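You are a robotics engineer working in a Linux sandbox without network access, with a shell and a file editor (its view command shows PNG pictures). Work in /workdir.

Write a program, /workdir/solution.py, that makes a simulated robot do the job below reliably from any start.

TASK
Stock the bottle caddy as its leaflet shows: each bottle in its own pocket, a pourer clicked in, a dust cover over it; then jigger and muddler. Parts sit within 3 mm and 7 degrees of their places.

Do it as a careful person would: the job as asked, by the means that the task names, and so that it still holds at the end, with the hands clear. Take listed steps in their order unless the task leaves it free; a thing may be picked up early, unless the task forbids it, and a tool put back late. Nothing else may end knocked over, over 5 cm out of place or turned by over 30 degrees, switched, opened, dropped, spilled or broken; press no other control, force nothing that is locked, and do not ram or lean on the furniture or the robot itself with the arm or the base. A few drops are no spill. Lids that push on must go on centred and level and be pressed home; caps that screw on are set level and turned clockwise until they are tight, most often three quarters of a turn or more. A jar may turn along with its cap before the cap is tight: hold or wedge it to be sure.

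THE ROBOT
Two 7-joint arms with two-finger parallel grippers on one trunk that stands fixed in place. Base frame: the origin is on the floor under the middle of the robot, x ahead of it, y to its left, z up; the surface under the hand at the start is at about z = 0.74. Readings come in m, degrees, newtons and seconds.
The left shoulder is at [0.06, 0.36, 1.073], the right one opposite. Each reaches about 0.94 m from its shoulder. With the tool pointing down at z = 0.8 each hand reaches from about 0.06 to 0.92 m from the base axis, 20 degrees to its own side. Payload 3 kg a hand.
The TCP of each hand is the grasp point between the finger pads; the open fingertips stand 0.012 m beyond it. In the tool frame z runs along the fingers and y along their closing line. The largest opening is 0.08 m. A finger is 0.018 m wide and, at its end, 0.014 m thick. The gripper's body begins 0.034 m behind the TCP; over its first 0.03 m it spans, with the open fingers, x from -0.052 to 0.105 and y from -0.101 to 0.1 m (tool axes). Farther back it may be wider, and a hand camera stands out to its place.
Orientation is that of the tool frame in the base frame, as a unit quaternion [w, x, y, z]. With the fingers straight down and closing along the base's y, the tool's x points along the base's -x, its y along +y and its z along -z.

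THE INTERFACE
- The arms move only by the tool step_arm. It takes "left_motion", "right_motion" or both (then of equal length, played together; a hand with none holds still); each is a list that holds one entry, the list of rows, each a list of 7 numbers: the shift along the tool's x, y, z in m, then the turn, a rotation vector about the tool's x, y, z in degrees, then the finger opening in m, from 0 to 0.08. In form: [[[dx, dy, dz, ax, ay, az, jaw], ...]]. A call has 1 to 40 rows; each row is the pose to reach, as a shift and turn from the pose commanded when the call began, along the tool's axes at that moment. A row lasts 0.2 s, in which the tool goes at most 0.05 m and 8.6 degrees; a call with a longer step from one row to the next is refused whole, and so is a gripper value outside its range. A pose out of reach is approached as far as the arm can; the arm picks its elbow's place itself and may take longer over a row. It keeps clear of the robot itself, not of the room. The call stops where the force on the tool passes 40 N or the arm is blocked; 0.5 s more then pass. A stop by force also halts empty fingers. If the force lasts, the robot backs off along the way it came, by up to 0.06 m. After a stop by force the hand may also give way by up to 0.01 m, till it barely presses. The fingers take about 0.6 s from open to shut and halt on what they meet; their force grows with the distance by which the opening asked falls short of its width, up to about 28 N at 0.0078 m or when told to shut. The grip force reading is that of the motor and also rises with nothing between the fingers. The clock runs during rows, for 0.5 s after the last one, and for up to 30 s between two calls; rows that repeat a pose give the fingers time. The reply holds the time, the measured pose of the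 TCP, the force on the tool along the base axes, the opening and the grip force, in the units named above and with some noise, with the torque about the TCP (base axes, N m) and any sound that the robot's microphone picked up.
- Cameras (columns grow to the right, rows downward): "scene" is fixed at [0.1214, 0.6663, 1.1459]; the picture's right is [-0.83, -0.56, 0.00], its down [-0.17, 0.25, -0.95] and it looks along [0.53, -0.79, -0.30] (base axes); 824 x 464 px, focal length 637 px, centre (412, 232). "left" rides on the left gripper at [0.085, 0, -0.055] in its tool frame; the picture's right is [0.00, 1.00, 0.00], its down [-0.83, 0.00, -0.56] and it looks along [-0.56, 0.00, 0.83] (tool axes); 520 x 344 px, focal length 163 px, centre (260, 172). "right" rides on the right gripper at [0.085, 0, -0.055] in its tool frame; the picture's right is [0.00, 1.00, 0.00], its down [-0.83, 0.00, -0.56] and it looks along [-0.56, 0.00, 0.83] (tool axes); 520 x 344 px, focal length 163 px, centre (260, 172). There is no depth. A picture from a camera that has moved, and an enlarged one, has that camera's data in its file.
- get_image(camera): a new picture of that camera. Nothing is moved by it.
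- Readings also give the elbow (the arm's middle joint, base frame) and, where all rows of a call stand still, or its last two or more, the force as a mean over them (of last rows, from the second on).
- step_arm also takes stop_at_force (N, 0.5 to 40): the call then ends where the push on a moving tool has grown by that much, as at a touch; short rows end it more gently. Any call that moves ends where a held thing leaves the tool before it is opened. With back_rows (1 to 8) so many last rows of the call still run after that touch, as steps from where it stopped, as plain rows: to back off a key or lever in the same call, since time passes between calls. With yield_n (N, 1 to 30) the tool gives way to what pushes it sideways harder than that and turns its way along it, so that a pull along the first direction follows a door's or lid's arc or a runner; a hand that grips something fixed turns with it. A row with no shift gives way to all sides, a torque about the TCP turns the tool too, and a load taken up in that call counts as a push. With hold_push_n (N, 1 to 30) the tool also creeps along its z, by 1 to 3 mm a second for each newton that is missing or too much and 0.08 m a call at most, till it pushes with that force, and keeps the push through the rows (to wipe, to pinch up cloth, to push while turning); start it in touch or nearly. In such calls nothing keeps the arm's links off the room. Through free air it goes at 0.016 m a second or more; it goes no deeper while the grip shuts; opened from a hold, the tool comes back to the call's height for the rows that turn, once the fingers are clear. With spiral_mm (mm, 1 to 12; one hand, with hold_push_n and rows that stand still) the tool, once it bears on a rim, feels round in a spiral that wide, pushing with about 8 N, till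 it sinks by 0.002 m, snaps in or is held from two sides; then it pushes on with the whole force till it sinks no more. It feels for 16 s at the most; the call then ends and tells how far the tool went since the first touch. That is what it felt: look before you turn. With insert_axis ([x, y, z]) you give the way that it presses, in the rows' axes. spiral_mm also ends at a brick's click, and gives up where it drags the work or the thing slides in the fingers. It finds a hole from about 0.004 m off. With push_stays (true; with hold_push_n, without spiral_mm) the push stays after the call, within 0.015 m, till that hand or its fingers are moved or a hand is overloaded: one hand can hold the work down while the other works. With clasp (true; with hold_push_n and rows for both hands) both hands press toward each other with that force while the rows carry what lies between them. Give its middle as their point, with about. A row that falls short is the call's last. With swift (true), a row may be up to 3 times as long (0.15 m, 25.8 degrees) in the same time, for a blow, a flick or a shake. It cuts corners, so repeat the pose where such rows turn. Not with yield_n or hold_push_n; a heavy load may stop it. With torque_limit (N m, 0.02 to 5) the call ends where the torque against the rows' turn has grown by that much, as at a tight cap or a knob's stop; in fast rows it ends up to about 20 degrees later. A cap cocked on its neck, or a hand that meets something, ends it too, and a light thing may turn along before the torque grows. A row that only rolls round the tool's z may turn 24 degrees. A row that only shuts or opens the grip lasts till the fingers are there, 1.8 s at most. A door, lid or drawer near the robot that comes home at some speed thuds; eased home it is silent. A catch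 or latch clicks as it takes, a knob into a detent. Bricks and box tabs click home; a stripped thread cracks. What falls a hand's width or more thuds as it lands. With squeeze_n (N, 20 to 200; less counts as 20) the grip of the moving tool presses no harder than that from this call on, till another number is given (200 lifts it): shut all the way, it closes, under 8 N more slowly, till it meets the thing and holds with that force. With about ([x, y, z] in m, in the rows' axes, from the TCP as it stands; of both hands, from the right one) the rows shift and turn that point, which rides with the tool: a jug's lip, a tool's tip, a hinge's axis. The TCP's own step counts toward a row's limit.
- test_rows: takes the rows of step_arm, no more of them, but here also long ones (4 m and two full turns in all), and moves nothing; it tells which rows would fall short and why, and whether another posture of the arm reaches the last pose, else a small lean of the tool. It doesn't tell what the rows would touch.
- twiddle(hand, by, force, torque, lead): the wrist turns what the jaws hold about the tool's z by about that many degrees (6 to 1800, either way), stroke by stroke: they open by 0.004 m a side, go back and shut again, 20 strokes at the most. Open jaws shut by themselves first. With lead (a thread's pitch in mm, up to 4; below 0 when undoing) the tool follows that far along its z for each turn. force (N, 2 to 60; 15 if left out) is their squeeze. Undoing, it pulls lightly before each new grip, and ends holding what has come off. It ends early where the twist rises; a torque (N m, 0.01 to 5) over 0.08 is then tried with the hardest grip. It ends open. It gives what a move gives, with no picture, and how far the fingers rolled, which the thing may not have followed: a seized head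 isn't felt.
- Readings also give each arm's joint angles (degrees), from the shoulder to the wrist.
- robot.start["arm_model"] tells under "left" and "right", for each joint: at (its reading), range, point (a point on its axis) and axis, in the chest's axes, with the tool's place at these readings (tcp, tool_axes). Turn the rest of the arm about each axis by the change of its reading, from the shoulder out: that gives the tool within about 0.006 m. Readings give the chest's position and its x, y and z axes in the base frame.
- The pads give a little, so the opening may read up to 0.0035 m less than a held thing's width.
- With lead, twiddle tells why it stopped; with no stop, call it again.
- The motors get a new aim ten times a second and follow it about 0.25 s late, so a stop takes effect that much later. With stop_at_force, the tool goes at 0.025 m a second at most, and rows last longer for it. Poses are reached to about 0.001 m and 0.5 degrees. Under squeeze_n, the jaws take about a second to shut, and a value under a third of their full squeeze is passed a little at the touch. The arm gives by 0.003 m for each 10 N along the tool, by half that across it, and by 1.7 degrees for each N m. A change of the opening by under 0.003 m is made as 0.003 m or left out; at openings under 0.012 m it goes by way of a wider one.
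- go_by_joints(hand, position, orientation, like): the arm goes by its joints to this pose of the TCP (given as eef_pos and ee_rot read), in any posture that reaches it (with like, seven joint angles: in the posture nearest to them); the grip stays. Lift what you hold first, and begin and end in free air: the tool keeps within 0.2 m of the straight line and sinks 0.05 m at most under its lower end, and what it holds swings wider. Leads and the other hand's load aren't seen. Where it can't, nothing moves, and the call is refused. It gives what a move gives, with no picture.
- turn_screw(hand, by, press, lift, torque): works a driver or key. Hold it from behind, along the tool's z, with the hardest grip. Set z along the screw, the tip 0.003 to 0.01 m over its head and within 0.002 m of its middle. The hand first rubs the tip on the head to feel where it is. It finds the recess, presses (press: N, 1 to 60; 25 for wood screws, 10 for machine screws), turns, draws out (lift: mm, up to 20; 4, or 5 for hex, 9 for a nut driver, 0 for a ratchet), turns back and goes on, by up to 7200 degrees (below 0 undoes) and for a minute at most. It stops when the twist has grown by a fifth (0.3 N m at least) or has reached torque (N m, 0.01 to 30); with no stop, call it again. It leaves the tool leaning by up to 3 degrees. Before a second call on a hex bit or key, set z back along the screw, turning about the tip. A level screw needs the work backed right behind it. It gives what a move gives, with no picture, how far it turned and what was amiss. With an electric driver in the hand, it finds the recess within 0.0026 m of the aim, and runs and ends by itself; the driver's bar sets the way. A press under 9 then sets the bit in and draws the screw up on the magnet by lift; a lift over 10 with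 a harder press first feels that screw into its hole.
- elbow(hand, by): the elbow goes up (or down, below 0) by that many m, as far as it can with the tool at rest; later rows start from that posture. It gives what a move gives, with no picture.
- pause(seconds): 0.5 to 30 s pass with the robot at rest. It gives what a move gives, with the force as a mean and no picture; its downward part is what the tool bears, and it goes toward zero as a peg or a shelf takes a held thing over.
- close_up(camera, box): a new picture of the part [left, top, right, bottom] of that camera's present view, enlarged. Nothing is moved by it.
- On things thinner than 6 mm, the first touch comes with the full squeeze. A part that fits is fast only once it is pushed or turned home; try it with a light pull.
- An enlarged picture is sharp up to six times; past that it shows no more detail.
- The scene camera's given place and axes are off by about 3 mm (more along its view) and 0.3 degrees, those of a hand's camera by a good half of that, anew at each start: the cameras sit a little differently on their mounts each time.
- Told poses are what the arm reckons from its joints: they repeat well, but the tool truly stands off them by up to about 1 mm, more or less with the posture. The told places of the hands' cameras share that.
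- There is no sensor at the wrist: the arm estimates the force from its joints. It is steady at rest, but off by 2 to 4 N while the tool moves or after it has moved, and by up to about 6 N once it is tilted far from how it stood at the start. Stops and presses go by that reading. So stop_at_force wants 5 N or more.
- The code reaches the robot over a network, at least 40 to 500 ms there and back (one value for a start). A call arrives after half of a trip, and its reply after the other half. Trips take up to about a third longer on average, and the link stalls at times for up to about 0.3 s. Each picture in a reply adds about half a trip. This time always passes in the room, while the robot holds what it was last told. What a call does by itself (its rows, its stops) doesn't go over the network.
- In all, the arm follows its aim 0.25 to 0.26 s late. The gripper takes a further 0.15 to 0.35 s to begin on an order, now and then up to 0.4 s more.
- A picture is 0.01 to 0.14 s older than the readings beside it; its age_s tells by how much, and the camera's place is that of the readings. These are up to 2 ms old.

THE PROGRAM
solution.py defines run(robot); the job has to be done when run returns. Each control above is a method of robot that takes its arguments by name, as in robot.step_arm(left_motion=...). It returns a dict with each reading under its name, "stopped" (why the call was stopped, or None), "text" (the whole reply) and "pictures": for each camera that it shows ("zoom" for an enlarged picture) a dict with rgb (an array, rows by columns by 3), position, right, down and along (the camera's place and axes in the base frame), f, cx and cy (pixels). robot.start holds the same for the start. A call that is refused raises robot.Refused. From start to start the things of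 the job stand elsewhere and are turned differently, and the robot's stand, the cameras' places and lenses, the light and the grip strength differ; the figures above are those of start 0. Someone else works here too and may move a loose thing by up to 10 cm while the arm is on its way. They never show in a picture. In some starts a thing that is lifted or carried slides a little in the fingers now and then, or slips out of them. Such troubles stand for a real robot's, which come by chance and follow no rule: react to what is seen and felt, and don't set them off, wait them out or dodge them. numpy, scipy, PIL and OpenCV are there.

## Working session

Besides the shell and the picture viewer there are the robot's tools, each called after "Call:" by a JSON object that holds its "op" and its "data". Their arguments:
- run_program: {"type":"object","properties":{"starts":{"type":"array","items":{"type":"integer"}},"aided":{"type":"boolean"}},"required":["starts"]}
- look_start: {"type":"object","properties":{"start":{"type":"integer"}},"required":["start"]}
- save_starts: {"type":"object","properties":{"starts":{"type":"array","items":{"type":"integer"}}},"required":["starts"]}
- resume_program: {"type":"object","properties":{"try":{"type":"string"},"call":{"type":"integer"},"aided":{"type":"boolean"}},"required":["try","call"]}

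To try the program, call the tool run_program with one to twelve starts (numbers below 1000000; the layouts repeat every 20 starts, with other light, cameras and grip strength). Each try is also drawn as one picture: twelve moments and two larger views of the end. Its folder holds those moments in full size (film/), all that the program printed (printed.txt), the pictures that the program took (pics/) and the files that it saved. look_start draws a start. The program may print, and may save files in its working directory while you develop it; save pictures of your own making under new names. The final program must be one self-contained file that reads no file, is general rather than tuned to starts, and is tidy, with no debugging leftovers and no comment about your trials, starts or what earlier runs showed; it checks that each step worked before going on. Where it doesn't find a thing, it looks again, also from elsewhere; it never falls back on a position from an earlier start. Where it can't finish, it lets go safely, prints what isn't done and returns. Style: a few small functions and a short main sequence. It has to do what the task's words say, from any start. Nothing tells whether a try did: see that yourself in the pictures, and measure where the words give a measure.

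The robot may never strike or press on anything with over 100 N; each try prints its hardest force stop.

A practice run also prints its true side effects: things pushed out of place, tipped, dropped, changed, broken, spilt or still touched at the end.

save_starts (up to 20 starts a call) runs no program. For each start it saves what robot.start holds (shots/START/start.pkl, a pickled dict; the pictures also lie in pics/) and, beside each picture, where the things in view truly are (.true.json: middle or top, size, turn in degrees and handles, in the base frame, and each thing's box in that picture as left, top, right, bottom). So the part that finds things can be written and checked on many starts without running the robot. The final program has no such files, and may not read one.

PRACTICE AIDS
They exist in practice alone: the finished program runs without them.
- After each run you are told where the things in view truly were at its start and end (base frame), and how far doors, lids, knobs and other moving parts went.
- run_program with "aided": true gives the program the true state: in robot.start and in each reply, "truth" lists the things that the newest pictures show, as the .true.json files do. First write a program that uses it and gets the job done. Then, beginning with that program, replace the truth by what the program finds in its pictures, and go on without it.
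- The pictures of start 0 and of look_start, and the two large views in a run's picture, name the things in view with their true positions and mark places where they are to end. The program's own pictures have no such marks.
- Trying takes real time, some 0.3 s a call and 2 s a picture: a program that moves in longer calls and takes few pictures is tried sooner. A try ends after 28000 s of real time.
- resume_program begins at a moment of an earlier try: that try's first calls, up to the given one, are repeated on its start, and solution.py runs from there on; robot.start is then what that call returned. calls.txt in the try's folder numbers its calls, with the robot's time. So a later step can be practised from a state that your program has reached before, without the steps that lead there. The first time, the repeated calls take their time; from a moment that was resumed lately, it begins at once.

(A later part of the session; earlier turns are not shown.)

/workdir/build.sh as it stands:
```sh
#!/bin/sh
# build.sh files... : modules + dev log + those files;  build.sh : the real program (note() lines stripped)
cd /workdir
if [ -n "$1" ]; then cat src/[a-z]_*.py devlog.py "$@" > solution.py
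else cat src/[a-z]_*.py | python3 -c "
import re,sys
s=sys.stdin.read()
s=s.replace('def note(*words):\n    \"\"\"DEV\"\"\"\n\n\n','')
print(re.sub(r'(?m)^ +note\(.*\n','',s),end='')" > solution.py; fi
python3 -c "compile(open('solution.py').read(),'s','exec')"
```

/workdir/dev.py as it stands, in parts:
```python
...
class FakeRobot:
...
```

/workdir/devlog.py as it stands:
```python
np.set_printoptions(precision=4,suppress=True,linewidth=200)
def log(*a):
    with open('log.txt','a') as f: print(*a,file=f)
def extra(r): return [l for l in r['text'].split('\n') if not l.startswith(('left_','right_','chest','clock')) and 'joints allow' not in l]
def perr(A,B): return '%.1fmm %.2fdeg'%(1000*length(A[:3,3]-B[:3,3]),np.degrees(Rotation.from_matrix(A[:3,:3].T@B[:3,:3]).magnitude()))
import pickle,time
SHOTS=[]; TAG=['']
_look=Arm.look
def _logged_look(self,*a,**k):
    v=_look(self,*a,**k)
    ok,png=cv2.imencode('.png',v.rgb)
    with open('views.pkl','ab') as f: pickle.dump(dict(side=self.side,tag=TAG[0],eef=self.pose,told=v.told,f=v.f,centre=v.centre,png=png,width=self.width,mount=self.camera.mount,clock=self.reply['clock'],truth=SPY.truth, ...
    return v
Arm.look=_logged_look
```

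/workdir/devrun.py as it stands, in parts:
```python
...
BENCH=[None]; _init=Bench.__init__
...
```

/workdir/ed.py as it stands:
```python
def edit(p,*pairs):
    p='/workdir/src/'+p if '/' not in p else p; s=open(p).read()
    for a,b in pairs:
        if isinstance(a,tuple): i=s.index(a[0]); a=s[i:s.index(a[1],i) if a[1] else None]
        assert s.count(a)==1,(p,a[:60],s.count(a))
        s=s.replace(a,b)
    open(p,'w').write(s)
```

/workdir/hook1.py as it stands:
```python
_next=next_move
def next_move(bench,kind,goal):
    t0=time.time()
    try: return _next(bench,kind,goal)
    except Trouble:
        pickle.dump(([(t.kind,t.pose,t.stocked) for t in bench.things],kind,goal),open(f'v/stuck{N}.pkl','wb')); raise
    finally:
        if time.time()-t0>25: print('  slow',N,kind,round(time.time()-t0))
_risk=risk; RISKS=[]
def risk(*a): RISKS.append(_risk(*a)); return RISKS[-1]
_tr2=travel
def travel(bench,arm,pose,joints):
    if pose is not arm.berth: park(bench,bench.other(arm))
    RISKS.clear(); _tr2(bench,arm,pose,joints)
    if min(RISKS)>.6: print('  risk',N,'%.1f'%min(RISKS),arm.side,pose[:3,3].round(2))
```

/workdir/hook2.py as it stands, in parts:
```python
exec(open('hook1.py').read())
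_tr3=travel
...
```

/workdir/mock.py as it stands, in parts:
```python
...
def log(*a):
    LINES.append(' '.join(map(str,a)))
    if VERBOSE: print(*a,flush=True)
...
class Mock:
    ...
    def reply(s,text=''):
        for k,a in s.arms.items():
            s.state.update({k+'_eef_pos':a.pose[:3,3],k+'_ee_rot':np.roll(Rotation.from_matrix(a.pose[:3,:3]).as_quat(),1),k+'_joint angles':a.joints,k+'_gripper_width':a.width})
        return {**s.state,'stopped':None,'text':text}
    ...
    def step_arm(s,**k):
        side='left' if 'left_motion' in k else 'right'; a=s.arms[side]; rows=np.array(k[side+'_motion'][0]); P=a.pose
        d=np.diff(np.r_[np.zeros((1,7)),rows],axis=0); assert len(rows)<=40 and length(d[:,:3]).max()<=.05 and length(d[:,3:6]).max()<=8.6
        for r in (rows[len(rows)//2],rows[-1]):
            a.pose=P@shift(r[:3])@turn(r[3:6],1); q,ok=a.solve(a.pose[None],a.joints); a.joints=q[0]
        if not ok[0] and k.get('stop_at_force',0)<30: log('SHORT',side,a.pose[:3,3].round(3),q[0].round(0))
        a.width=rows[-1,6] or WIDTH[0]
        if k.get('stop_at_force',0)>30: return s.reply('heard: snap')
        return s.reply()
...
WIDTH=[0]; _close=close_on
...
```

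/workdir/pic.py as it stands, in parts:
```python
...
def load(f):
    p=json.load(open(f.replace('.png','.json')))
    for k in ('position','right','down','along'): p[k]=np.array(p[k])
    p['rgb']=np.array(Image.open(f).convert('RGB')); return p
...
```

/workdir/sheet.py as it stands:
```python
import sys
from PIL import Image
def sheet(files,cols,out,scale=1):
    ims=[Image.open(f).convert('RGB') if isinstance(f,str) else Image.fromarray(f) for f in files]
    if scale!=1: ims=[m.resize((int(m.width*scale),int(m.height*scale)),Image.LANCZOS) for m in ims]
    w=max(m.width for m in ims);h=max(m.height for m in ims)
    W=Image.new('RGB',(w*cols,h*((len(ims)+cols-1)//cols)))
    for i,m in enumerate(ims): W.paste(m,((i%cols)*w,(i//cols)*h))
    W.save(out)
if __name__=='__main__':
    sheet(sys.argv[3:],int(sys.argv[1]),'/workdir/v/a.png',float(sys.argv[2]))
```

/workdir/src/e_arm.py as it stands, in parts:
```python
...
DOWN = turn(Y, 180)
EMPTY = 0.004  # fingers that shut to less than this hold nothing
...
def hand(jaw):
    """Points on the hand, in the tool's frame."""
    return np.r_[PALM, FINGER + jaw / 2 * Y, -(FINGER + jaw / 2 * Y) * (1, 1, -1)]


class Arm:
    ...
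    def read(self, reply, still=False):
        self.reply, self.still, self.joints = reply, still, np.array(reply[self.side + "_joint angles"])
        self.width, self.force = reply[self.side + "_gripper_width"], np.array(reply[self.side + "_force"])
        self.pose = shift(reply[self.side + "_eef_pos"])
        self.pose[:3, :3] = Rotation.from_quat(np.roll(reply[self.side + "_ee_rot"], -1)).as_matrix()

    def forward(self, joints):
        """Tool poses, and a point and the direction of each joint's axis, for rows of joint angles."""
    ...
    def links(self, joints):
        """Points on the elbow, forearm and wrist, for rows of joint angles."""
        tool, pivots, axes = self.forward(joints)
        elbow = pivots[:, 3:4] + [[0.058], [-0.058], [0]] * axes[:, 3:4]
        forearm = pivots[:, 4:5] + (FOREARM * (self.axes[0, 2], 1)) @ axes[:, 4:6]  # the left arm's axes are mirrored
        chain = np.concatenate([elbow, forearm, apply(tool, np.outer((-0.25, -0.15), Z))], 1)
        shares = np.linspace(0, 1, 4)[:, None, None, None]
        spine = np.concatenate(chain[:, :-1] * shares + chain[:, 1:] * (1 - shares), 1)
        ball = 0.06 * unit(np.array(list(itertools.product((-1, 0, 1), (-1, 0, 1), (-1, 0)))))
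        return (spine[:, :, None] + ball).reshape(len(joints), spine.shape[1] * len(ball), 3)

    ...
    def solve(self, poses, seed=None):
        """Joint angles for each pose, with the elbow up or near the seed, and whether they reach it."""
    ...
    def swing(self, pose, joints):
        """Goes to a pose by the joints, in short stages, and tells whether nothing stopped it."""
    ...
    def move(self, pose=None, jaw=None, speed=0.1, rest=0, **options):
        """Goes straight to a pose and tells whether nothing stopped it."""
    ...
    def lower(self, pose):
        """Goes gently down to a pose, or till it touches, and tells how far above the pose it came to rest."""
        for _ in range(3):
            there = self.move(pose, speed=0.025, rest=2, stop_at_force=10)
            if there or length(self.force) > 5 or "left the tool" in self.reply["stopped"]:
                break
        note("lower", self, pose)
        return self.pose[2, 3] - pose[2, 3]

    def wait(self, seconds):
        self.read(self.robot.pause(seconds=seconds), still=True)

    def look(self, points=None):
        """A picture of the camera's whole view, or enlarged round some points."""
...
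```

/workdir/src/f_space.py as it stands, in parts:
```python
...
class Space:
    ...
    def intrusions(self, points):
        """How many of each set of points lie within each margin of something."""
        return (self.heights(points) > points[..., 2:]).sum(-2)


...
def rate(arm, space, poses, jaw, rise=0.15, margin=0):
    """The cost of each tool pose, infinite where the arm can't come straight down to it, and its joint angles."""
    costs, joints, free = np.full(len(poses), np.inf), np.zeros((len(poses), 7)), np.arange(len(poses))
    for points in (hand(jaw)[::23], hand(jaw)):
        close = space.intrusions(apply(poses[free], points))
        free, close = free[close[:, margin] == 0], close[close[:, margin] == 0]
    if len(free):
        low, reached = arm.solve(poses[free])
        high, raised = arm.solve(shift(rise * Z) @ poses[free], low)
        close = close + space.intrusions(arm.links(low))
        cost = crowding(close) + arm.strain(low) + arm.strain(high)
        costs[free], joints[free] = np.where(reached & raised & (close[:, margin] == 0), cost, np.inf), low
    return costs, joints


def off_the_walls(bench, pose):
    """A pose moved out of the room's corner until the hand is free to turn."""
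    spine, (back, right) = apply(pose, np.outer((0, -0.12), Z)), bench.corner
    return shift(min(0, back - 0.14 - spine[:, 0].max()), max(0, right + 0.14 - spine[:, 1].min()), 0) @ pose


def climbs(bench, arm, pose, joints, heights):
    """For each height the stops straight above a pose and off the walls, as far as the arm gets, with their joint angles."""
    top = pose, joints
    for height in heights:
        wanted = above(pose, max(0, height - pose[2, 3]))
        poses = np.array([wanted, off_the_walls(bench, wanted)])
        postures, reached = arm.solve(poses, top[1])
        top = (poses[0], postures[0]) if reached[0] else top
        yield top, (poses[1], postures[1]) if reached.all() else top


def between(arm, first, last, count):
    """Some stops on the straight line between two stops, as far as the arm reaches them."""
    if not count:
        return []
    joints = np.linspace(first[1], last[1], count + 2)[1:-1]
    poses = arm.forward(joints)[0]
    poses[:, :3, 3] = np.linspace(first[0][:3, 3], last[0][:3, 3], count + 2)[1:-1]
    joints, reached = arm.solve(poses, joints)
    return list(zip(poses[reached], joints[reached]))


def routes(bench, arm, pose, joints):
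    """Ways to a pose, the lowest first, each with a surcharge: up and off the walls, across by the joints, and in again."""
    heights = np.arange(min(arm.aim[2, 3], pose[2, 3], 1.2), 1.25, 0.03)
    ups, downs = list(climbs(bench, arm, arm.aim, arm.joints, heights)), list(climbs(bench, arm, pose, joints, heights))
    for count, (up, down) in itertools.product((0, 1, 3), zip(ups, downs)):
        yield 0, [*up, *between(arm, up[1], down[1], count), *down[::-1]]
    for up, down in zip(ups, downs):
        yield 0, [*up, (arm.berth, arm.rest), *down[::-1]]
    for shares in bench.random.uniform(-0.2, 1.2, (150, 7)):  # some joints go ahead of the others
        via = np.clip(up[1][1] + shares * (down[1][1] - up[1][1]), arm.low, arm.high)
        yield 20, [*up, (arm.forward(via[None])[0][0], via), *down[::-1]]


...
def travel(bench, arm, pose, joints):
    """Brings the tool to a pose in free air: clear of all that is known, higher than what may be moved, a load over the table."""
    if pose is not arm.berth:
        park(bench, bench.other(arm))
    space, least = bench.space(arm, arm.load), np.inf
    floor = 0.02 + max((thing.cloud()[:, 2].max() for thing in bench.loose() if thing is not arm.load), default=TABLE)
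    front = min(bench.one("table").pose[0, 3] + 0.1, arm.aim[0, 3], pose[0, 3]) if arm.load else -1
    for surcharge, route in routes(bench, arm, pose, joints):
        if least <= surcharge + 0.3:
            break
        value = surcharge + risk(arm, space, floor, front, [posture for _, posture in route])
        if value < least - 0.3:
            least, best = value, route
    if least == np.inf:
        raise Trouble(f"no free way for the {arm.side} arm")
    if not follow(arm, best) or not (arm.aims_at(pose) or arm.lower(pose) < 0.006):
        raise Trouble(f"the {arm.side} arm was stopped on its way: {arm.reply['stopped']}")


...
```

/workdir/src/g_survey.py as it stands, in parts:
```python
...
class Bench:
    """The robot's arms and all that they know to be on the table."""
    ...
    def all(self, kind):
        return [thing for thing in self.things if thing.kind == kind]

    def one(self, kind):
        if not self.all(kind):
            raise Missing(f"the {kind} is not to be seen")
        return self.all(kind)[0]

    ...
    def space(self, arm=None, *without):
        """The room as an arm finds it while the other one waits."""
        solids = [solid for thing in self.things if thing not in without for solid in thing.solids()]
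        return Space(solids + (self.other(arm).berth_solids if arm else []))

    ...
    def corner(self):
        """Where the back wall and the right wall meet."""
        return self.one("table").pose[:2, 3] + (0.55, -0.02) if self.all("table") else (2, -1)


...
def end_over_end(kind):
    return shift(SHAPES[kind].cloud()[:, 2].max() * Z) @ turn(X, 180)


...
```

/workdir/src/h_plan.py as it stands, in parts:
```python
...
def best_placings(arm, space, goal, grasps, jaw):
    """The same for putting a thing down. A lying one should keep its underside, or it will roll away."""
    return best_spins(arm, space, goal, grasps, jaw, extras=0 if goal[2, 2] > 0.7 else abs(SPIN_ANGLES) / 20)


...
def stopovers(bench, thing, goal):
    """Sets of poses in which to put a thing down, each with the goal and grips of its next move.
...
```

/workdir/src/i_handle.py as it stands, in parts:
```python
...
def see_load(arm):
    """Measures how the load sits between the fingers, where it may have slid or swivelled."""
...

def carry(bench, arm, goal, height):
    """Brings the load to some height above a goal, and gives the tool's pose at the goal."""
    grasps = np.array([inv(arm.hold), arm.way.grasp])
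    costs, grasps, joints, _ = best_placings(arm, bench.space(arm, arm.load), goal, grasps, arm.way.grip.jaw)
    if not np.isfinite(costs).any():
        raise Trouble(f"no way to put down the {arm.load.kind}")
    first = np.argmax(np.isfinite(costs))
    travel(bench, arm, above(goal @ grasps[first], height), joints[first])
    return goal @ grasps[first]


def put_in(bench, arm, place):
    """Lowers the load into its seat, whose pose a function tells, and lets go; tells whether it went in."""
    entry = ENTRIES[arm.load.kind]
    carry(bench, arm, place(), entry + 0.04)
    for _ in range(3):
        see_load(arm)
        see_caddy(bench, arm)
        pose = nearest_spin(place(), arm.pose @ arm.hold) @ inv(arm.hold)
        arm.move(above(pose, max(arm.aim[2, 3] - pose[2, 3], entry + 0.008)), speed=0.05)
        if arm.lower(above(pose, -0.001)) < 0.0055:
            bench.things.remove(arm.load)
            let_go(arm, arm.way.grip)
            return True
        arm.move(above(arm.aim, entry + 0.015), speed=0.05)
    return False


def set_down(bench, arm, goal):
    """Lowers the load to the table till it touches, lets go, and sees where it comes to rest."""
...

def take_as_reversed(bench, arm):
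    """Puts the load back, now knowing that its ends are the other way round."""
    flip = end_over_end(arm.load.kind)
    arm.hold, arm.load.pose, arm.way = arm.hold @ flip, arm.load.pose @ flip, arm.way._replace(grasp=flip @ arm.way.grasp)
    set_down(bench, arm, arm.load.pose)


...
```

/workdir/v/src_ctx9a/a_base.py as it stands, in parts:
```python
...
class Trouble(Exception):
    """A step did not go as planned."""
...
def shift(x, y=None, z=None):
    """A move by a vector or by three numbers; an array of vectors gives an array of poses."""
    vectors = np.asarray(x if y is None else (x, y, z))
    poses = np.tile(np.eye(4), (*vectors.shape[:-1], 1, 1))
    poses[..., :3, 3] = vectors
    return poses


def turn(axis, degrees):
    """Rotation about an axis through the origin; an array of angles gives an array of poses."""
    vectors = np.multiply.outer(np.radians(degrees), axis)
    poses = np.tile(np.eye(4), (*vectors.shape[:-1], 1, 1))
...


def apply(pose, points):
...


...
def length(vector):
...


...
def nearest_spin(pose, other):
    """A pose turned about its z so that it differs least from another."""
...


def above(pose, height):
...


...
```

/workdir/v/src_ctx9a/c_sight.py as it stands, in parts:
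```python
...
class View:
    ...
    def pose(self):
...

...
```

```bash
cd /workdir; cp -r src v/src_ctx10a; python3 - <<'EOF'
import pickle
print([ (n,round(float(dict(pickle.load(open(f'v/things{n}.pkl','rb')))['table'][1,3])-.018,3)) for n in range(20)])
EOF
cat > /tmp/e1.py <<'EOF'
from ed import edit
edit('e_arm.py',("[[0.058], [-0.058], [0]]","[[0.072], [-0.072], [0]]"))
edit('f_space.py',
("close = close + space.intrusions(arm.links(low))","close = close + np.maximum(*(space.intrusions(arm.links(posture)) for posture in (low, high)))"),
(("def climbs(","def between("),'''def climbs(bench, arm, space, pose, joints, heights):
    """For each height the stops straight above a pose and off the walls, as far as the arm gets freely, with their joint angles."""
    top, free, allowed = (pose, joints), True, space.intrusions(arm.links(joints[None]))[0, 1]
    for height in heights:
        wanted = above(pose, max(0, height - pose[2, 3]))
        poses = np.array([wanted, off_the_walls(bench, wanted)])
        postures, reached = arm.solve(poses, top[1])
        free &= reached[0] and space.intrusions(arm.links(postures))[0, 1] <= allowed
        top = (poses[0], postures[0]) if free else top
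        yield top, (poses[1], postures[1]) if free and reached[1] else top


'''),
("def routes(bench, arm, pose, joints):","def routes(bench, arm, space, pose, joints):"),
("    ups, downs = list(climbs(bench, arm, arm.aim, arm.joints, heights)), list(climbs(bench, arm, pose, joints, heights))",
 "    ups, downs = (list(climbs(bench, arm, space, *end, heights)) for end in ((arm.aim, arm.joints), (pose, joints)))"),
("in routes(bench, arm, pose, joints):","in routes(bench, arm, space, pose, joints):"),
)
edit('i_handle.py',
(("def carry(","def put_in("),'''def placing(bench, arm, goal):
    """The tool's pose and the joint angles with which the load comes to a goal, if it can."""
    grasps = np.array([inv(arm.hold), arm.way.grasp])
    costs, grasps, joints, _ = best_placings(arm, bench.space(arm, arm.load), goal, grasps, arm.way.grip.jaw)
    return next(((goal @ grasps[k], joints[k]) for k in np.flatnonzero(np.isfinite(costs))), None)


def carry(bench, arm, goal, height):
    """Brings the load to some height above a goal, and gives the tool's pose at the goal."""
    stop = placing(bench, arm, goal)
    if stop is None:
        raise Trouble(f"no way to put down the {arm.load.kind}")
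    travel(bench, arm, above(stop[0], height), stop[1])
    return stop[0]


'''),
("    for _ in range(3):\n        see_load(arm)","    for aside in 0.002 * np.array([0 * X, 0 * X, -X, X, -Y, Y]):\n        see_load(arm)"),
("pose = nearest_spin(place(), arm.pose @ arm.hold) @ inv(arm.hold)","pose = shift(aside) @ nearest_spin(place(), arm.pose @ arm.hold) @ inv(arm.hold)"),
("        if arm.lower(above(pose, -0.001)) < 0.0055:","        gap = arm.lower(above(pose, -0.001))\n        if gap < 0.0055:"),
("        arm.move(above(arm.aim, entry + 0.015), speed=0.05)\n","        arm.move(above(arm.aim, entry + 0.015), speed=0.05)\n        if gap > 0.045:  # a cover's shut end has met the spout\n            break\n"),
(("def take_as_reversed(",None),'''def put_back(bench, arm):
    """Puts the load back where it was taken from, or else at a free place."""
    goals = itertools.chain([arm.load.pose], *(stops for stops, _, _ in stopovers(bench, arm.load, None)))
    set_down(bench, arm, next((goal for goal in goals if placing(bench, arm, goal)), arm.load.pose))


def take_as_reversed(bench, arm):
    """Puts the load back, now knowing that its ends are the other way round."""
    flip = end_over_end(arm.load.kind)
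    arm.hold, arm.load.pose, arm.way = arm.hold @ flip, arm.load.pose @ flip, arm.way._replace(grasp=flip @ arm.way.grasp)
    put_back(bench, arm)


def empty_hands(bench):
    for arm in bench.arms:
        arm.wait(1)
        if arm.load and arm.width > EMPTY:
            put_back(bench, arm)
        arm.load = None
'''))
EOF
PYTHONPATH=. python3 /tmp/e1.py; cat > hook3.py <<'EOF'
exec(open('hook1.py').read())
CLEAR=[9,9]
def wallgap(a,q):
    b=BENCH[0]
    if not b.all('table'): return
    L=apply(inv(b.one('table').pose),a.links(q).reshape(-1,3)); return min(L[:,1].min()+.018,.55-L[:,0].max())
def step_arm(s,**k):
    side='left' if 'left_motion' in k else 'right'; a=s.arms[side]; rows=np.array(k[side+'_motion'][0]); P=a.pose
    d=np.diff(np.r_[np.zeros((1,7)),rows],axis=0); assert len(rows)<=40 and length(d[:,:3]).max()<=.05 and length(d[:,3:6]).max()<=8.6
    Q=[]
    for r in rows[np.unique(np.linspace(0,len(rows)-1,2+int(length(rows[-1,:3])/.02+length(rows[-1,3:6])/15)).astype(int))]:
        a.pose=P@shift(r[:3])@turn(r[3:6],1); q,ok=a.solve(a.pose[None],a.joints); a.joints=q[0]; Q.append(q[0])
    g=wallgap(a,np.array(Q)); CLEAR[0]=min(CLEAR[0],g)
    if g<.002: print('  wall',N,side,'%.0f'%(g*1000),P[:3,3].round(2),a.pose[:3,3].round(2),a.joints.round(0))
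    if not ok[0] and k.get('stop_at_force',0)<30: log('SHORT',side,a.pose[:3,3].round(3),q[0].round(0))
    a.width=rows[-1,6] or WIDTH[0]
    if k.get('stop_at_force',0)>30: return s.reply('heard: snap')
    return s.reply()
Mock.step_arm=step_arm
_sl=swinglog
def swinglog(a,q):
    g=wallgap(a,np.linspace(a.joints,q,20)); CLEAR[1]=min(CLEAR[1],g); _sl(a,q)
    if g<.002: print('  wallswing',N,a.side,'%.0f'%(g*1000),a.joints.round(0),q.round(0))
_r3=run
def run(robot):
    CLEAR[:]=9,9; _r3(robot); log('END clear',np.round(np.multiply(CLEAR,1000)))
EOF
export OMP_NUM_THREADS=1 OPENBLAS_NUM_THREADS=1
(HOOK=hook3.py python3 mock.py "range(0,20,2)" > o1.txt 2>&1 &  HOOK=hook3.py python3 mock.py "range(1,20,2)" > o2.txt 2>&1; wait); cat o1.txt o2.txt | cut -c1-330
```

```text
[(0, -0.599), (1, -0.597), (2, -0.546), (3, -0.548), (4, -0.547), (5, -0.547), (6, -0.548), (7, -0.547), (8, -0.597), (9, -0.648), (10, -0.598), (11, -0.547), (12, -0.547), (13, -0.547), (14, -0.697), (15, -0.547), (16, -0.548), (17, -0.546), (18, -0.547), (19, -0.547)]
Still running in the background as job /tmp/bash_jobs.1000/ab7e1b5d089f (pid 16922).
```

```bash
cd /workdir; cat o1.txt o2.txt | cut -c1-300
```

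```text
0  cuR0 baR0 caL0 ruL0 (pouw39>0.59,0.10)R11 poL2,r0,r0 (pouw39>0.58,0.07)R11 poL3,r15,r0 (pouw39>0.53,0.07)R11 poL2,r0,r0 (pouw39>0.61,0.10)R12 poR2,r0,r0 coL1 coR1 coR1 coR1 jiR0 muR0 END calls 665 clock 0.0 real 84 MB 221 END clear [11. 71.]
2  baR0 caR0 ruL0 cuR0 poR4,r0,r0 poR5,r0,r0 (pouw25>0.66,0.17)R8 poR2,r0,r0 (pouw39>0.58,0.17)R11 poL2,r0,r0 coL1 coR1 coR1 coR3 jiR0 muR0 END calls 629 clock 0.0 real 49 MB 244 END clear [13. 14.]
4  cuL0 ruR0 baL0 caL0 poR2,r30,r0 poR6,r0,r0 (pouw25>0.55,0.22)R10 poL2,r0,r0 (pouw29>0.61,0.22)L11 poR2,r0,r0 coL1 coR1 coR1 coR2 jiR0 muR0 END calls 614 clock 0.0 real 53 MB 286 END clear [20. 17.]
6  cuR0 baR0 caR0 ruR0 (pouw29>0.48,0.17)R11 poL2,l15,r0 (pouw39+>0.42,0.17)R13 poR2,l15,r0 (pouw39+>0.49,0.14)R16 poL3,r0,r0 (covw32>0.46,0.17)R5 (pouw39++>0.57,0.24)R22 poR4,r0 coL1 coR1 coL1 coR2 jiR0 muR0 END calls 677 clock 0.0 real 85 MB 309 END clear [19. 35.]
  slow 8 pourer 26
  risk 8 14.9 right [ 0.84 -0.13  1.01]
  risk 8 11.9 right [ 0.8  -0.2   1.05]
8  baR0 caR0 cuR0 (rumw25>0.83,0.14)L9 ruL1 poR2,r30,r45,r45 (pouw39>0.70,0.07)R14 poL3,r15 SHORT right [ 0.84  -0.127  0.99 ] [  7.  66.  22.  34.  -6.  82. -75.],r30 (pouw29++>0.73,0.14)R19 poR3,r15,r15 SHORT right [ 0.841 -0.201  0.99 ] [ 17.  64.  -7.  34.  -9.  87. -87.],r45,r30 (mudw22>0.81,0.
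10  baR0 ruR0 cuR0 caR0 poR4,r0,r0 poL4,r0,r0 (pouw25>0.72,0.07)R9 poL3,r0,r0 (pouw9+>0.72,0.07)R17 poR3,r0,r0 coR1 coR1 coR1 coR1 jiR0 muR0 END calls 620 clock 0.0 real 52 MB 343 END clear [24. 78.]
12  (covw32>0.58,0.15)R4 caR0 baL0 cuR0 ruL0 poR4,r0,r0 (pouw39>0.64,0.17)L12 poL3,r0,r0 (pouw29>0.61,0.19)R16 poL4,r0,r0 (pouw25++>0.64,0.17)R18 poL3,r0,r0 coL1 coR1 coR1 coR1 jiR0 muR0 END calls 680 clock 0.0 real 74 MB 346 END clear [16. 27.]
14  (pouw19>0.33,-0.47)R10 trouble 14 Trouble('no free way for the right arm')
16  caR0 ruL0 baR0 cuL1 (pouw19>0.68,0.15)L9 poR2,r0,r0 (pouw39>0.62,0.12)R11 poL2,r0,r0 (pouw29>0.67,0.12)R11 poL3,r0,r0 (pouw39>0.62,0.18)R12 poR3,r0,r0 coR1 coR1 coR1 coR1 jiR0 muR0 END calls 684 clock 0.0 real 84 MB 373 END clear [24. 36.]
  slow 18 pourer 38
  risk 18 0.9 right [ 0.8  -0.46  0.86]
  risk 18 0.9 right [0.74 0.08 0.8 ]
18  caR0 baR0 cuR0 ruL0 poL4,l15,r15 (mudw22>0.78,0.19)R6 poR6,r0,r0 (covw32>0.68,0.21)R5 (pouw39>0.73,0.06)R16 poL3,r0,r0 (pouw25>0.56,-0.23)R9 poR3,r0,r0 coR1 coR1 coR1 coR3 jiR0 muL0 END calls 674 clock 0.0 real 112 MB 373 END clear [8. 8.]
  risk 1 3.4 right [ 0.83 -0.05  1.01]
1  baR0 cuR0 caR0 ruL1 poR5,r30,r45 poR7,r45,r30,r30 (mudw22>0.79,0.10)R3 (pouw25++>0.70,0.11)R14 poR2,r0,r15 (pouw19>0.64,0.11)R16 poR3,r0,r0 coR2 coR1 coR1 coR1 jiR0 muR0 END calls 671 clock 0.0 real 89 MB 231 END clear [20. 28.]
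  risk 3 2.6 right [0.65 0.13 0.8 ]
3  ruR0 cuR0 caR0 baR0 poR5,r0,r0 (pouw39>0.62,0.12)R12 poL2,l0,r0 (pouw39>0.67,0.12)R13 poR3,r0,r0 (mudw22>0.64,0.15)R3 (pouw39>0.59,0.14)R14 poL4,r0,r0 coR1 coR1 coR1 coR2 jiR0 muR0 END calls 669 clock 0.0 real 71 MB 265 END clear [13. 37.]
5  cuR0 ruR0 caR0 baL0 poR6,r0,r0 (covw32>0.58,0.21)L3 poR2,l0,r0 (pouw25++>0.55,0.12)R18 poL5,l0,r0 (covw32>0.58,0.09)R5 (pouw39>0.42,0.17)R12 poR3,r0,r0 coR1 coR1 coR2 coR3 jiR0 muR0 END calls 687 clock 0.0 real 56 MB 277 END clear [ 9. 18.]
7  baR0 caR0 ruL0 (curw25>0.78,0.19)L4 cuR1 poR3,l15,l15 (pouw19++>0.72,0.17)R20 poL3,r15,r0 (mudw22>0.76,0.17)R4 (pouw39++>0.66,0.17)R20 poL3,r0,r0 (pouw39>0.66,0.17)R11 poR3,r0 coL1 coR1 coR1 coR1 jiR0 muL0 END calls 686 clock 0.0 real 88 MB 277 END clear [10. 22.]
9  ruR0 caR0 cuR0 baR0 (pouw29>0.60,0.05)R10 poR2,l0,r0 poR4,r0,r0 poR3,r0,r0 (pouw30>0.68,0.05)R14 poR2,r0,r0 coR1 coR1 coR1 coR1 jiL0 muR0 END calls 606 clock 0.0 real 63 MB 302 END clear [18. 60.]
11  ruR0 cuR0 caR0 baR0 (pouw39>0.49,0.22)L9 poL2,r0,r0 (pouw25>0.49,0.16)R10 poL3,r0,r0 (pouw39>0.55,0.22)R11 trouble 303 Trouble('no free way for the right arm')
  risk 13 3.4 left [ 0.72 -0.15  0.97]
13  caR0 cuR0 ruL0 baL1 poR3,r0,r0 poR4,r15,r0 poR6,r0,r0 (pouw29>0.59,0.15)R11 poL2,r0,r0 coL1 coR1 coR1 coR1 jiR0 muR0 END calls 590 clock 0.0 real 42 MB 325 END clear [ 7. 25.]
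  risk 15 2.0 right [ 0.44 -0.24  0.86]
  risk 15 2.3 right [ 0.58 -0.02  0.98]
15  caR0 cuR0 baR0 ruL0 poR7,r0,r0 (pouw29>0.57,0.11)R12 poR2,r0,r0 (pouw39++>0.56,0.13)R17 poR2,r0,r0 (mudw22>0.54,0.13)R3 (pouw39+>0.46,0.17)R15 poR3,r0,r0 coR1 coL1 coR2 coR2 jiR0 muL0 END calls 671 clock 0.0 real 70 MB 343 END clear [ 9. 21.]
17  caR0 ruL0 cuR0 baR0 poL3,r0,r0 (pouw25>0.60,0.15)R9 poL2,r0,r0,r0 (pouw19>0.60,0.15)R10 poR2,r0,r0 (pouw39>0.52,0.15)R12 poL2,r0,r0 coL1 coR1 coR4 coR2 jiL0 muR0 END calls 678 clock 0.0 real 63 MB 376 END clear [31. 34.]
  risk 19 1.0 right [0.55 0.19 0.8 ]
19  caR0 cuL0 ruL0 baR0 (pouw39>0.56,0.15)R9 poL2,r0,r0 (pouw39>0.56,0.23)R11 poR3,r0,r0 (pouw32>0.60,0.19)R18 poR3,r0,r0 (pouw39++>0.56,0.15)R20 poR3,r0,r0 coR1 coR1 coR2 coR3 jiL0 muR0 END calls 670 clock 0.0 real 70 MB 376 END clear [23. 23.]
```

```bash
cd /workdir; cat > probe5.py <<'EOF'
def run(robot):
    b=Bench(robot); arm=b.arms[0]; left=b.arms[1]
    left.swing(left.berth,left.rest)
    def to(q):
        q=np.array(q,float); T=arm.forward(q[None])[0][0]; return arm.swing(T,q)
    for q in ([50,-8,-65,130,-38,40,75],[0,25,0,100,0,50,0],[-30,25,45,100,0,50,0],[-50,25,90,100,0,60,0],[-70,-20,100,130,20,50,0]):
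        q=np.array(q,float); q0=q.copy()
        # find the change of one joint that brings the elbow's pivot to y=-.395, then creep
        j=1 if abs(q[1])<21 else 0
        ys=lambda q:arm.forward(q[None])[1][0,3,1]
        s=np.eye(7)[j]*.1; s*=-np.sign(ys(q+s)-ys(q))
        while ys(q)<-.39: q-=s
        while ys(q)>-.39: q+=s
        start=q.copy(); T=arm.forward(q[None])[0][0]; log('start',q.round(1),T[:3,3].round(2))
        try:
            if not to(q): log('blocked on way',arm.joints); continue
            for k in range(30):
                y=ys(q)
                while ys(q)>y-.003: q+=s
                B=arm.links(q[None])[0]; 
                if apply(arm.forward(q[None])[0][0],hand(.08))[:,1].min()<-.53: log('hand near'); break
                ok=to(q)
                if not ok or 'leant' in arm.reply['text']:
                    _,P,A=arm.forward(arm.joints[None]); L=arm.links(arm.joints[None])[0]
                    log('contact',arm.joints,'elbow',P[0,3].round(4),arm.reply['right_elbow'],'axis',A[0,3].round(2),'model',L[np.argmin(L[:,1])].round(3),extra(arm.reply)); break
            else: log('none',ys(q))
            to(start)
        except robot.Refused as e: log('refused',e)
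EOF
./build.sh probe5.py; git -C . status 2>/dev/null | head -1
```

```text
(no output)
```

Call:
{"op": "run_program", "data": {"starts": [263]}}

```text
start 263: the program ran to its end; ended at 63 s after 58 calls; force stops 2, the hardest at 40 N; side effects: none; picture: runs/038_start263/film.png
truly, at the start (base frame, m): bottle caddy middle [0.655, -0.107, 0.765], turned -91.0 degrees; white rum bottle middle [0.434, 0.075, 0.82], turned -137.0 degrees; dust cover middle [0.434, -0.339, 0.77], turned 152.0 degrees; cacao liqueur bottle middle [0.554, 0.102, 0.82], turned -93.0 degrees; dust cover middle [0.476, -0.202, 0.77], turned -38.0 degrees; banana liqueur bottle middle [0.667, 0.17, 0.82], turned -61.0 degrees; dust cover middle [0.42, -0.206, 0.77], turned -102.0 degrees; blue curacao bottle middle [0.513, -0.077, 0.82], turned 135.0 degrees; dust cover middle [0.759, -0.418, 0.77], turned 80.0 degrees; brass jigger middle [0.517, 0.196, 0.777], turned 156.0 degrees; beech muddler middle [0.63, -0.376, 0.817], turned -81.0 degrees; pourer middle [0.63, -0.436, 0.762], turned 113.0 degrees; pourer middle [0.423, -0.266, 0.752], turned 36.0 degrees; pourer middle [0.532, -0.484, 0.752], turned -177.0 degrees; pourer middle [0.531, -0.231, 0.752], turned 108.0 degrees; pourer drying block middle [0.571, -0.386, 0.76], turned -81.0 degrees
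truly, at the end (base frame, m): bottle caddy middle [0.655, -0.107, 0.765], turned -91.0 degrees; white rum bottle middle [0.434, 0.075, 0.82], turned -137.0 degrees; dust cover middle [0.434, -0.339, 0.77], turned 152.0 degrees; cacao liqueur bottle middle [0.554, 0.102, 0.82], turned -93.0 degrees; dust cover middle [0.476, -0.202, 0.77], turned -38.0 degrees; banana liqueur bottle middle [0.667, 0.17, 0.82], turned -61.0 degrees; dust cover middle [0.42, -0.206, 0.77], turned -102.0 degrees; blue curacao bottle middle [0.513, -0.077, 0.82], turned 135.0 degrees; dust cover middle [0.759, -0.418, 0.77], turned 80.0 degrees; brass jigger middle [0.517, 0.196, 0.777], turned 156.0 degrees; pourer middle [0.63, -0.436, 0.762], turned 113.0 degrees; pourer middle [0.423, -0.266, 0.752], turned 36.0 degrees; pourer middle [0.531, -0.231, 0.752], turned 108.0 degrees; caddy leaflet middle [0.844, -0.11, 0.873], turned -90.0 degrees; charger sleeve middle [0.5, 0.42, 0.77], turned -90.0 degrees; white nozzle middle [0.49, 0.495, 0.751], turned -90.0 degrees
```

```bash
cd /workdir; cat runs/038_start263/log.txt | cut -c1-420
```

```text
start [ 50.   -2.1 -65.  130.  -38.   40.   75. ] [ 0.59 -0.54  1.03]
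blocked on way [ 36.7  -3.  -47.1 132.1 -28.1  42.2  58.7]
start [ -8.3  25.    0.  100.    0.   50.    0. ] [ 0.73 -0.46  0.97]
blocked on way [ 20.7   7.9 -29.2 119.5 -19.8  45.3  39.9]
start [-26.3  25.   45.  100.    0.   50.    0. ] [ 0.72 -0.17  1.05]
contact [-37.9  24.9  44.2  99.7   0.8  50.2  -0.7] elbow [ 0.2429 -0.4293  1.3346] [0.2431, -0.4291, 1.335] axis [-0.06  0.95  0.29] model [ 0.247 -0.558  1.313] ['the right forearm leant on something, up to 14 N', 'stops so far: 3, the hardest at 40 N', 'stopped (right hand): the arm was blocked (forearm on something outside); the commanded pose is now the measured one']
start [-42.8  25.   90.  100.    0.   60.    0. ] [0.54 0.05 1.22]
contact [-63.5  23.7  89.1  99.8   1.4  60.2  -1.1] elbow [ 0.1913 -0.4379  1.3617] [0.191, -0.4382, 1.362] axis [-0.39  0.83  0.4 ] model [ 0.22  -0.557  1.333] ['the right forearm leant on something, up to 8 N', 'stops so far: 3, the hardest at 40 N']
start [-70.   13.9 100.  130.   20.   50.    0. ] [ 0.49 -0.06  1.04]
contact [-69.5  25.1  99.7 129.9  18.8  49.9   0.9] elbow [ 0.179  -0.4453  1.3649] [0.179, -0.4459, 1.3652] axis [-0.47  0.78  0.42] model [ 0.213 -0.561  1.335] ['the right forearm leant on something, up to 11 N', 'stops so far: 4, the hardest at 40 N', 'stopped (right hand): the arm was blocked (forearm on something outside); the commanded pose is now the measured one']
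```

```bash
cd /workdir; python3 - <<'EOF'
import sys; sys.argv=['x']; exec(open('t54.py').read())
b=Bench(FakeRobot(263)); arm=b.arms[0]
Q=np.array([[54.9, 6.0, -68.5, 150.6, -17.2, 17.4, 61.7],[57.2, -6.9, -73.0, 148.5, -38.3, 27.4, 75.6],[49.3, -8.4, -64.7, 148.3, -38.7, 29.6, 75.5]])
T,P,A=arm.forward(Q)
for t,p,a in zip(T,P,A):
    print('pivots',p[3:].round(3).tolist()); print('axes',a[3:].round(2).tolist()); print('hand',apply(t,hand(.036))[:,1].min())
print(arm.pivots.round(3), arm.axes.round(2),arm.home)
EOF
ls runs/036_start263/film; ls runs/036_start263/pics | head -3
```

```text
pivots [[0.159, -0.352, 1.384], [0.394, -0.439, 1.082], [0.394, -0.439, 1.082], [0.496, -0.457, 0.989]]
axes [[0.23, 0.97, -0.1], [0.42, -0.19, -0.89], [-0.04, 0.97, -0.23], [0.13, -0.22, -0.97]]
hand -0.5378791161634925
pivots [[0.119, -0.415, 1.39], [0.398, -0.46, 1.117], [0.398, -0.46, 1.117], [0.496, -0.457, 1.019]]
axes [[0.27, 0.96, 0.11], [0.56, -0.06, -0.83], [-0.28, 0.93, -0.25], [0.14, -0.22, -0.97]]
hand -0.5381080867791307
pivots [[0.109, -0.417, 1.391], [0.398, -0.459, 1.127], [0.398, -0.459, 1.127], [0.496, -0.456, 1.029]]
axes [[0.26, 0.96, 0.13], [0.59, -0.05, -0.81], [-0.28, 0.93, -0.26], [0.13, -0.23, -0.96]]
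hand -0.5379941771677246
[[ 0.06  -0.36   1.073]
 [ 0.06  -0.36   1.073]
 [ 0.074 -0.359  1.389]
 [ 0.156 -0.351  1.385]
 [ 0.533 -0.315  1.282]
 [ 0.533 -0.315  1.282]
 [ 0.621 -0.306  1.175]] [[ 0.    0.    1.  ]
 [-0.09  1.    0.  ]
 [ 0.04  0.    1.  ]
 [-0.1   1.    0.  ]
 [ 0.88  0.08 -0.46]
 [-0.1   1.    0.  ]
 [-0.    0.   -1.  ]] [  5.33   2.47   0.11 114.8    0.    62.74   5.43]
00_0s.png
01_37s.png
02_83s.png
03_156s.png
04_257s.png
05_365s.png
06_565s.png
07_776s.png
08_970s.png
09_1142s.png
10_1409s.png
11_1574s.png
000_left.json
000_left.png
000_right.json
```

```bash
cd /workdir; cat > probe5.py <<'EOF'
def run(robot):
    b=Bench(robot); arm=b.arms[1]; r=b.arms[0]
    T=shift(.55,-.2,1.1)@DOWN; r.swing(T,r.solve(T[None])[0][0])
    P=np.array([shift(.36,.05,1.42)@turn(Z,a)@turn(Y,-t)@DOWN for t in(50,35) for a in (-100,-90,-80)])
    q,ok=arm.solve(P); log(ok); k=np.argmax(ok)
    arm.swing(P[k],q[k]); arm.look()
    T=shift(.4,-.15,1.2)@DOWN; q=r.solve(T[None])[0][0]
EOF
./build.sh probe5.py
```

```text
(no output)
```

Call:
{"op": "run_program", "data": {"starts": [263,262]}}

```text
start 263: the program crashed; ended at 7 s after 5 calls; force stops 0; side effects: none; picture: runs/039_start263/film.png
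truly, at the start (base frame, m): bottle caddy middle [0.655, -0.107, 0.765], turned -91.0 degrees; white rum bottle middle [0.434, 0.075, 0.82], turned -137.0 degrees; dust cover middle [0.434, -0.339, 0.77], turned 152.0 degrees; cacao liqueur bottle middle [0.554, 0.102, 0.82], turned -93.0 degrees; dust cover middle [0.476, -0.202, 0.77], turned -38.0 degrees; banana liqueur bottle middle [0.667, 0.17, 0.82], turned -61.0 degrees; dust cover middle [0.42, -0.206, 0.77], turned -102.0 degrees; blue curacao bottle middle [0.513, -0.077, 0.82], turned 135.0 degrees; dust cover middle [0.759, -0.418, 0.77], turned 80.0 degrees; brass jigger middle [0.517, 0.196, 0.777], turned 156.0 degrees; beech muddler middle [0.63, -0.376, 0.817], turned -81.0 degrees; pourer middle [0.63, -0.436, 0.762], turned 113.0 degrees; pourer middle [0.423, -0.266, 0.752], turned 36.0 degrees; pourer middle [0.532, -0.484, 0.752], turned -177.0 degrees; pourer middle [0.531, -0.231, 0.752], turned 108.0 degrees; pourer drying block middle [0.571, -0.386, 0.76], turned -81.0 degrees
truly, at the end (base frame, m): bottle caddy middle [0.655, -0.107, 0.765], turned -91.0 degrees; white rum bottle middle [0.434, 0.075, 0.82], turned -137.0 degrees; dust cover middle [0.434, -0.339, 0.77], turned 152.0 degrees; cacao liqueur bottle middle [0.554, 0.102, 0.82], turned -93.0 degrees; dust cover middle [0.476, -0.202, 0.77], turned -38.0 degrees; banana liqueur bottle middle [0.667, 0.17, 0.82], turned -61.0 degrees; dust cover middle [0.42, -0.206, 0.77], turned -102.0 degrees; blue curacao bottle middle [0.513, -0.077, 0.82], turned 135.0 degrees; dust cover middle [0.759, -0.418, 0.77], turned 80.0 degrees; brass jigger middle [0.517, 0.196, 0.777], turned 156.0 degrees; beech muddler middle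 [0.63, -0.376, 0.817], turned -81.0 degrees; pourer middle [0.63, -0.436, 0.762], turned 113.0 degrees; pourer middle [0.423, -0.266, 0.752], turned 36.0 degrees; pourer middle [0.532, -0.484, 0.752], turned -177.0 degrees; pourer middle [0.531, -0.231, 0.752], turned 108.0 degrees; pourer drying block middle [0.571, -0.386, 0.76], turned -81.0 degrees
Traceback (most recent call last):
  File "solution.py", line 1659, in run
    arm.swing(P[k],q[k]); arm.look()
                          ~~~~~~~~^^
  File "solution.py", line 1651, in _logged_look
    with open('views.pkl','ab') as f: pickle.dump(dict(side=self.side,tag=TAG[0],eef=self.pose,told=v.told,f=v.f,centre=v.centre,png=png,width=self.width,mount=self.camera.mount,clock=self.reply['clock'],truth=SPY.truth,n=SPY.n,load=self.load and (self.load.kind,self.hold,self.load.shape.edges,self.load.shape.limbs)),f)
                                                                                                                                                                                                                  ^^^
NameError: name 'SPY' is not defined

start 262: the program crashed; ended at 6 s after 5 calls; force stops 0; side effects: none; picture: runs/039_start262/film.png
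truly, at the start (base frame, m): bottle caddy middle [0.648, -0.097, 0.765], turned -87.0 degrees; white rum bottle middle [0.624, 0.192, 0.82], turned 2.0 degrees; dust cover middle [0.514, -0.084, 0.77], turned -98.0 degrees; cacao liqueur bottle middle [0.505, 0.01, 0.82], turned -61.0 degrees; dust cover middle [0.458, -0.181, 0.77], turned -27.0 degrees; banana liqueur bottle middle [0.47, 0.085, 0.82], turned 82.0 degrees; dust cover middle [0.82, -0.348, 0.77], turned 116.0 degrees; blue curacao bottle middle [0.698, 0.125, 0.82], turned 106.0 degrees; dust cover middle [0.503, -0.258, 0.77], turned -74.0 degrees; brass jigger middle [0.495, 0.212, 0.777], turned -135.0 degrees; beech muddler middle [0.695, -0.365, 0.817], turned -90.0 degrees; pourer middle [0.421, -0.436, 0.752], turned -12.0 degrees; pourer middle [0.429, -0.381, 0.752], turned -64.0 degrees; pourer middle [0.54, -0.328, 0.753], turned -154.0 degrees; pourer middle [0.636, -0.468, 0.752], turned 98.0 degrees; pourer drying block middle [0.635, -0.365, 0.76], turned -90.0 degrees
truly, at the end (base frame, m): bottle caddy middle [0.648, -0.097, 0.765], turned -87.0 degrees; white rum bottle middle [0.624, 0.192, 0.82], turned 2.0 degrees; dust cover middle [0.514, -0.084, 0.77], turned -98.0 degrees; cacao liqueur bottle middle [0.505, 0.01, 0.82], turned -61.0 degrees; dust cover middle [0.458, -0.181, 0.77], turned -27.0 degrees; banana liqueur bottle middle [0.47, 0.085, 0.82], turned 82.0 degrees; dust cover middle [0.82, -0.348, 0.77], turned 116.0 degrees; blue curacao bottle middle [0.698, 0.125, 0.82], turned 106.0 degrees; dust cover middle [0.503, -0.258, 0.77], turned -74.0 degrees; brass jigger middle [0.495, 0.212, 0.777], turned -135.0 degrees; beech muddler middle [0.695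, -0.365, 0.817], turned -90.0 degrees; pourer middle [0.421, -0.436, 0.752], turned -12.0 degrees; pourer middle [0.429, -0.381, 0.752], turned -64.0 degrees; pourer middle [0.54, -0.328, 0.753], turned -154.0 degrees; pourer middle [0.636, -0.468, 0.752], turned 98.0 degrees; pourer drying block middle [0.635, -0.365, 0.76], turned -90.0 degrees
Traceback (most recent call last):
  File "solution.py", line 1659, in run
    arm.swing(P[k],q[k]); arm.look()
                          ~~~~~~~~^^
  File "solution.py", line 1651, in _logged_look
    with open('views.pkl','ab') as f: pickle.dump(dict(side=self.side,tag=TAG[0],eef=self.pose,told=v.told,f=v.f,centre=v.centre,png=png,width=self.width,mount=self.camera.mount,clock=self.reply['clock'],truth=SPY.truth,n=SPY.n,load=self.load and (self.load.kind,self.hold,self.load.shape.edges,self.load.shape.limbs)),f)
                                                                                                                                                                                                                  ^^^
NameError: name 'SPY' is not defined
```

```bash
cd /workdir; cat runs/039_start263/log.txt; ls runs/039_start263/pics; python3 sheet.py 2 1.4 $(ls runs/039_start26*/pics/*left.png | grep -v 000_)
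```

```text
[ True  True  True  True  True  True]
000_left.json
000_left.png
000_right.json
000_right.png
000_scene.json
000_scene.png
006_left.json
006_left.png
```

View /workdir/v/a.png

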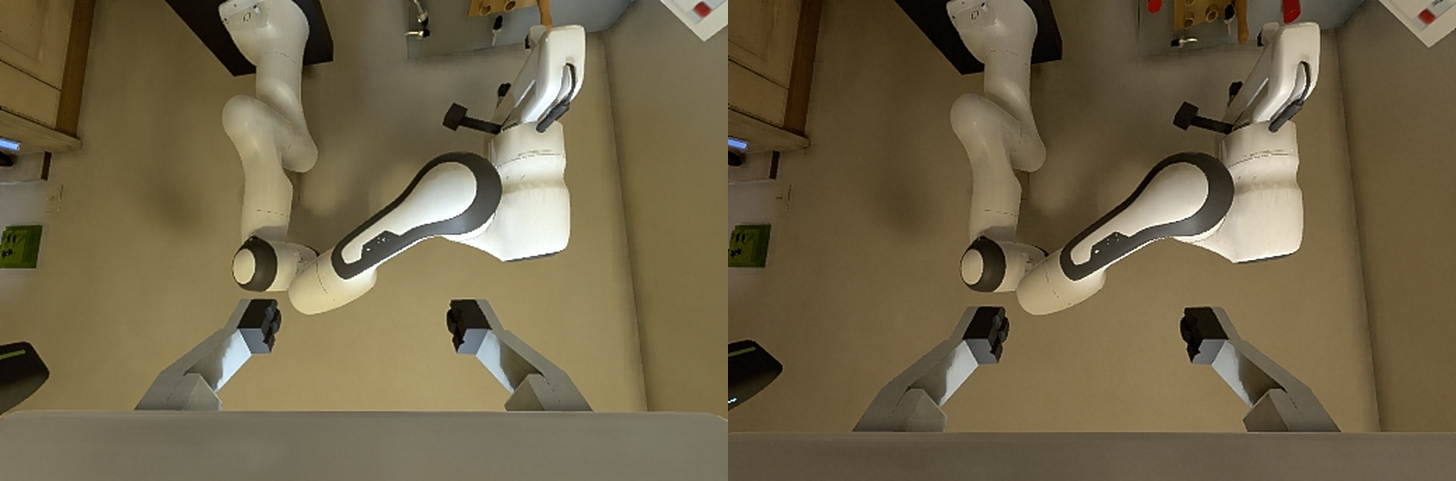

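```bash
cd /workdir; cat > /tmp/e1.py <<'EOF'
from ed import edit
edit('e_arm.py',("[[0.072], [-0.072], [0]]","[[0.06], [-0.06], [0]]"))
edit('f_space.py',
(("def climbs(","def between("),'''def climbs(bench, arm, pose, joints, heights):
    """For each height the stops straight above a pose and off the walls, with their joint angles.

    They go as high as the arm gets without swinging its elbow toward the wall."""
    top, elbows = (pose, joints), []
    for height in heights:
        wanted = above(pose, max(0, height - pose[2, 3]))
        poses = np.array([wanted, off_the_walls(bench, wanted)])
        postures, reached = arm.solve(poses, top[1])
        elbows.append(arm.forward(postures)[1][0, 3, 1])
        reached &= min(elbows) > min(bench.corner[1] + 0.14, elbows[0] - 0.003)
        top = (poses[0], postures[0]) if reached[0] else top
        yield top, (poses[1], postures[1]) if reached.all() else top


'''),
("def routes(bench, arm, space, pose, joints):","def routes(bench, arm, pose, joints):"),
("climbs(bench, arm, space, *end, heights)","climbs(bench, arm, *end, heights)"),
("in routes(bench, arm, space, pose, joints):","in routes(bench, arm, pose, joints):"),
)
EOF
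PYTHONPATH=. python3 /tmp/e1.py
export OMP_NUM_THREADS=1 OPENBLAS_NUM_THREADS=1
(HOOK=hook3.py python3 mock.py "range(0,20,2)" > o1.txt 2>&1 &  HOOK=hook3.py python3 mock.py "range(1,20,2)" > o2.txt 2>&1; wait)
```

```text
Still running in the background as job /tmp/bash_jobs.1000/d0bee407cdc4 (pid 17266).
```

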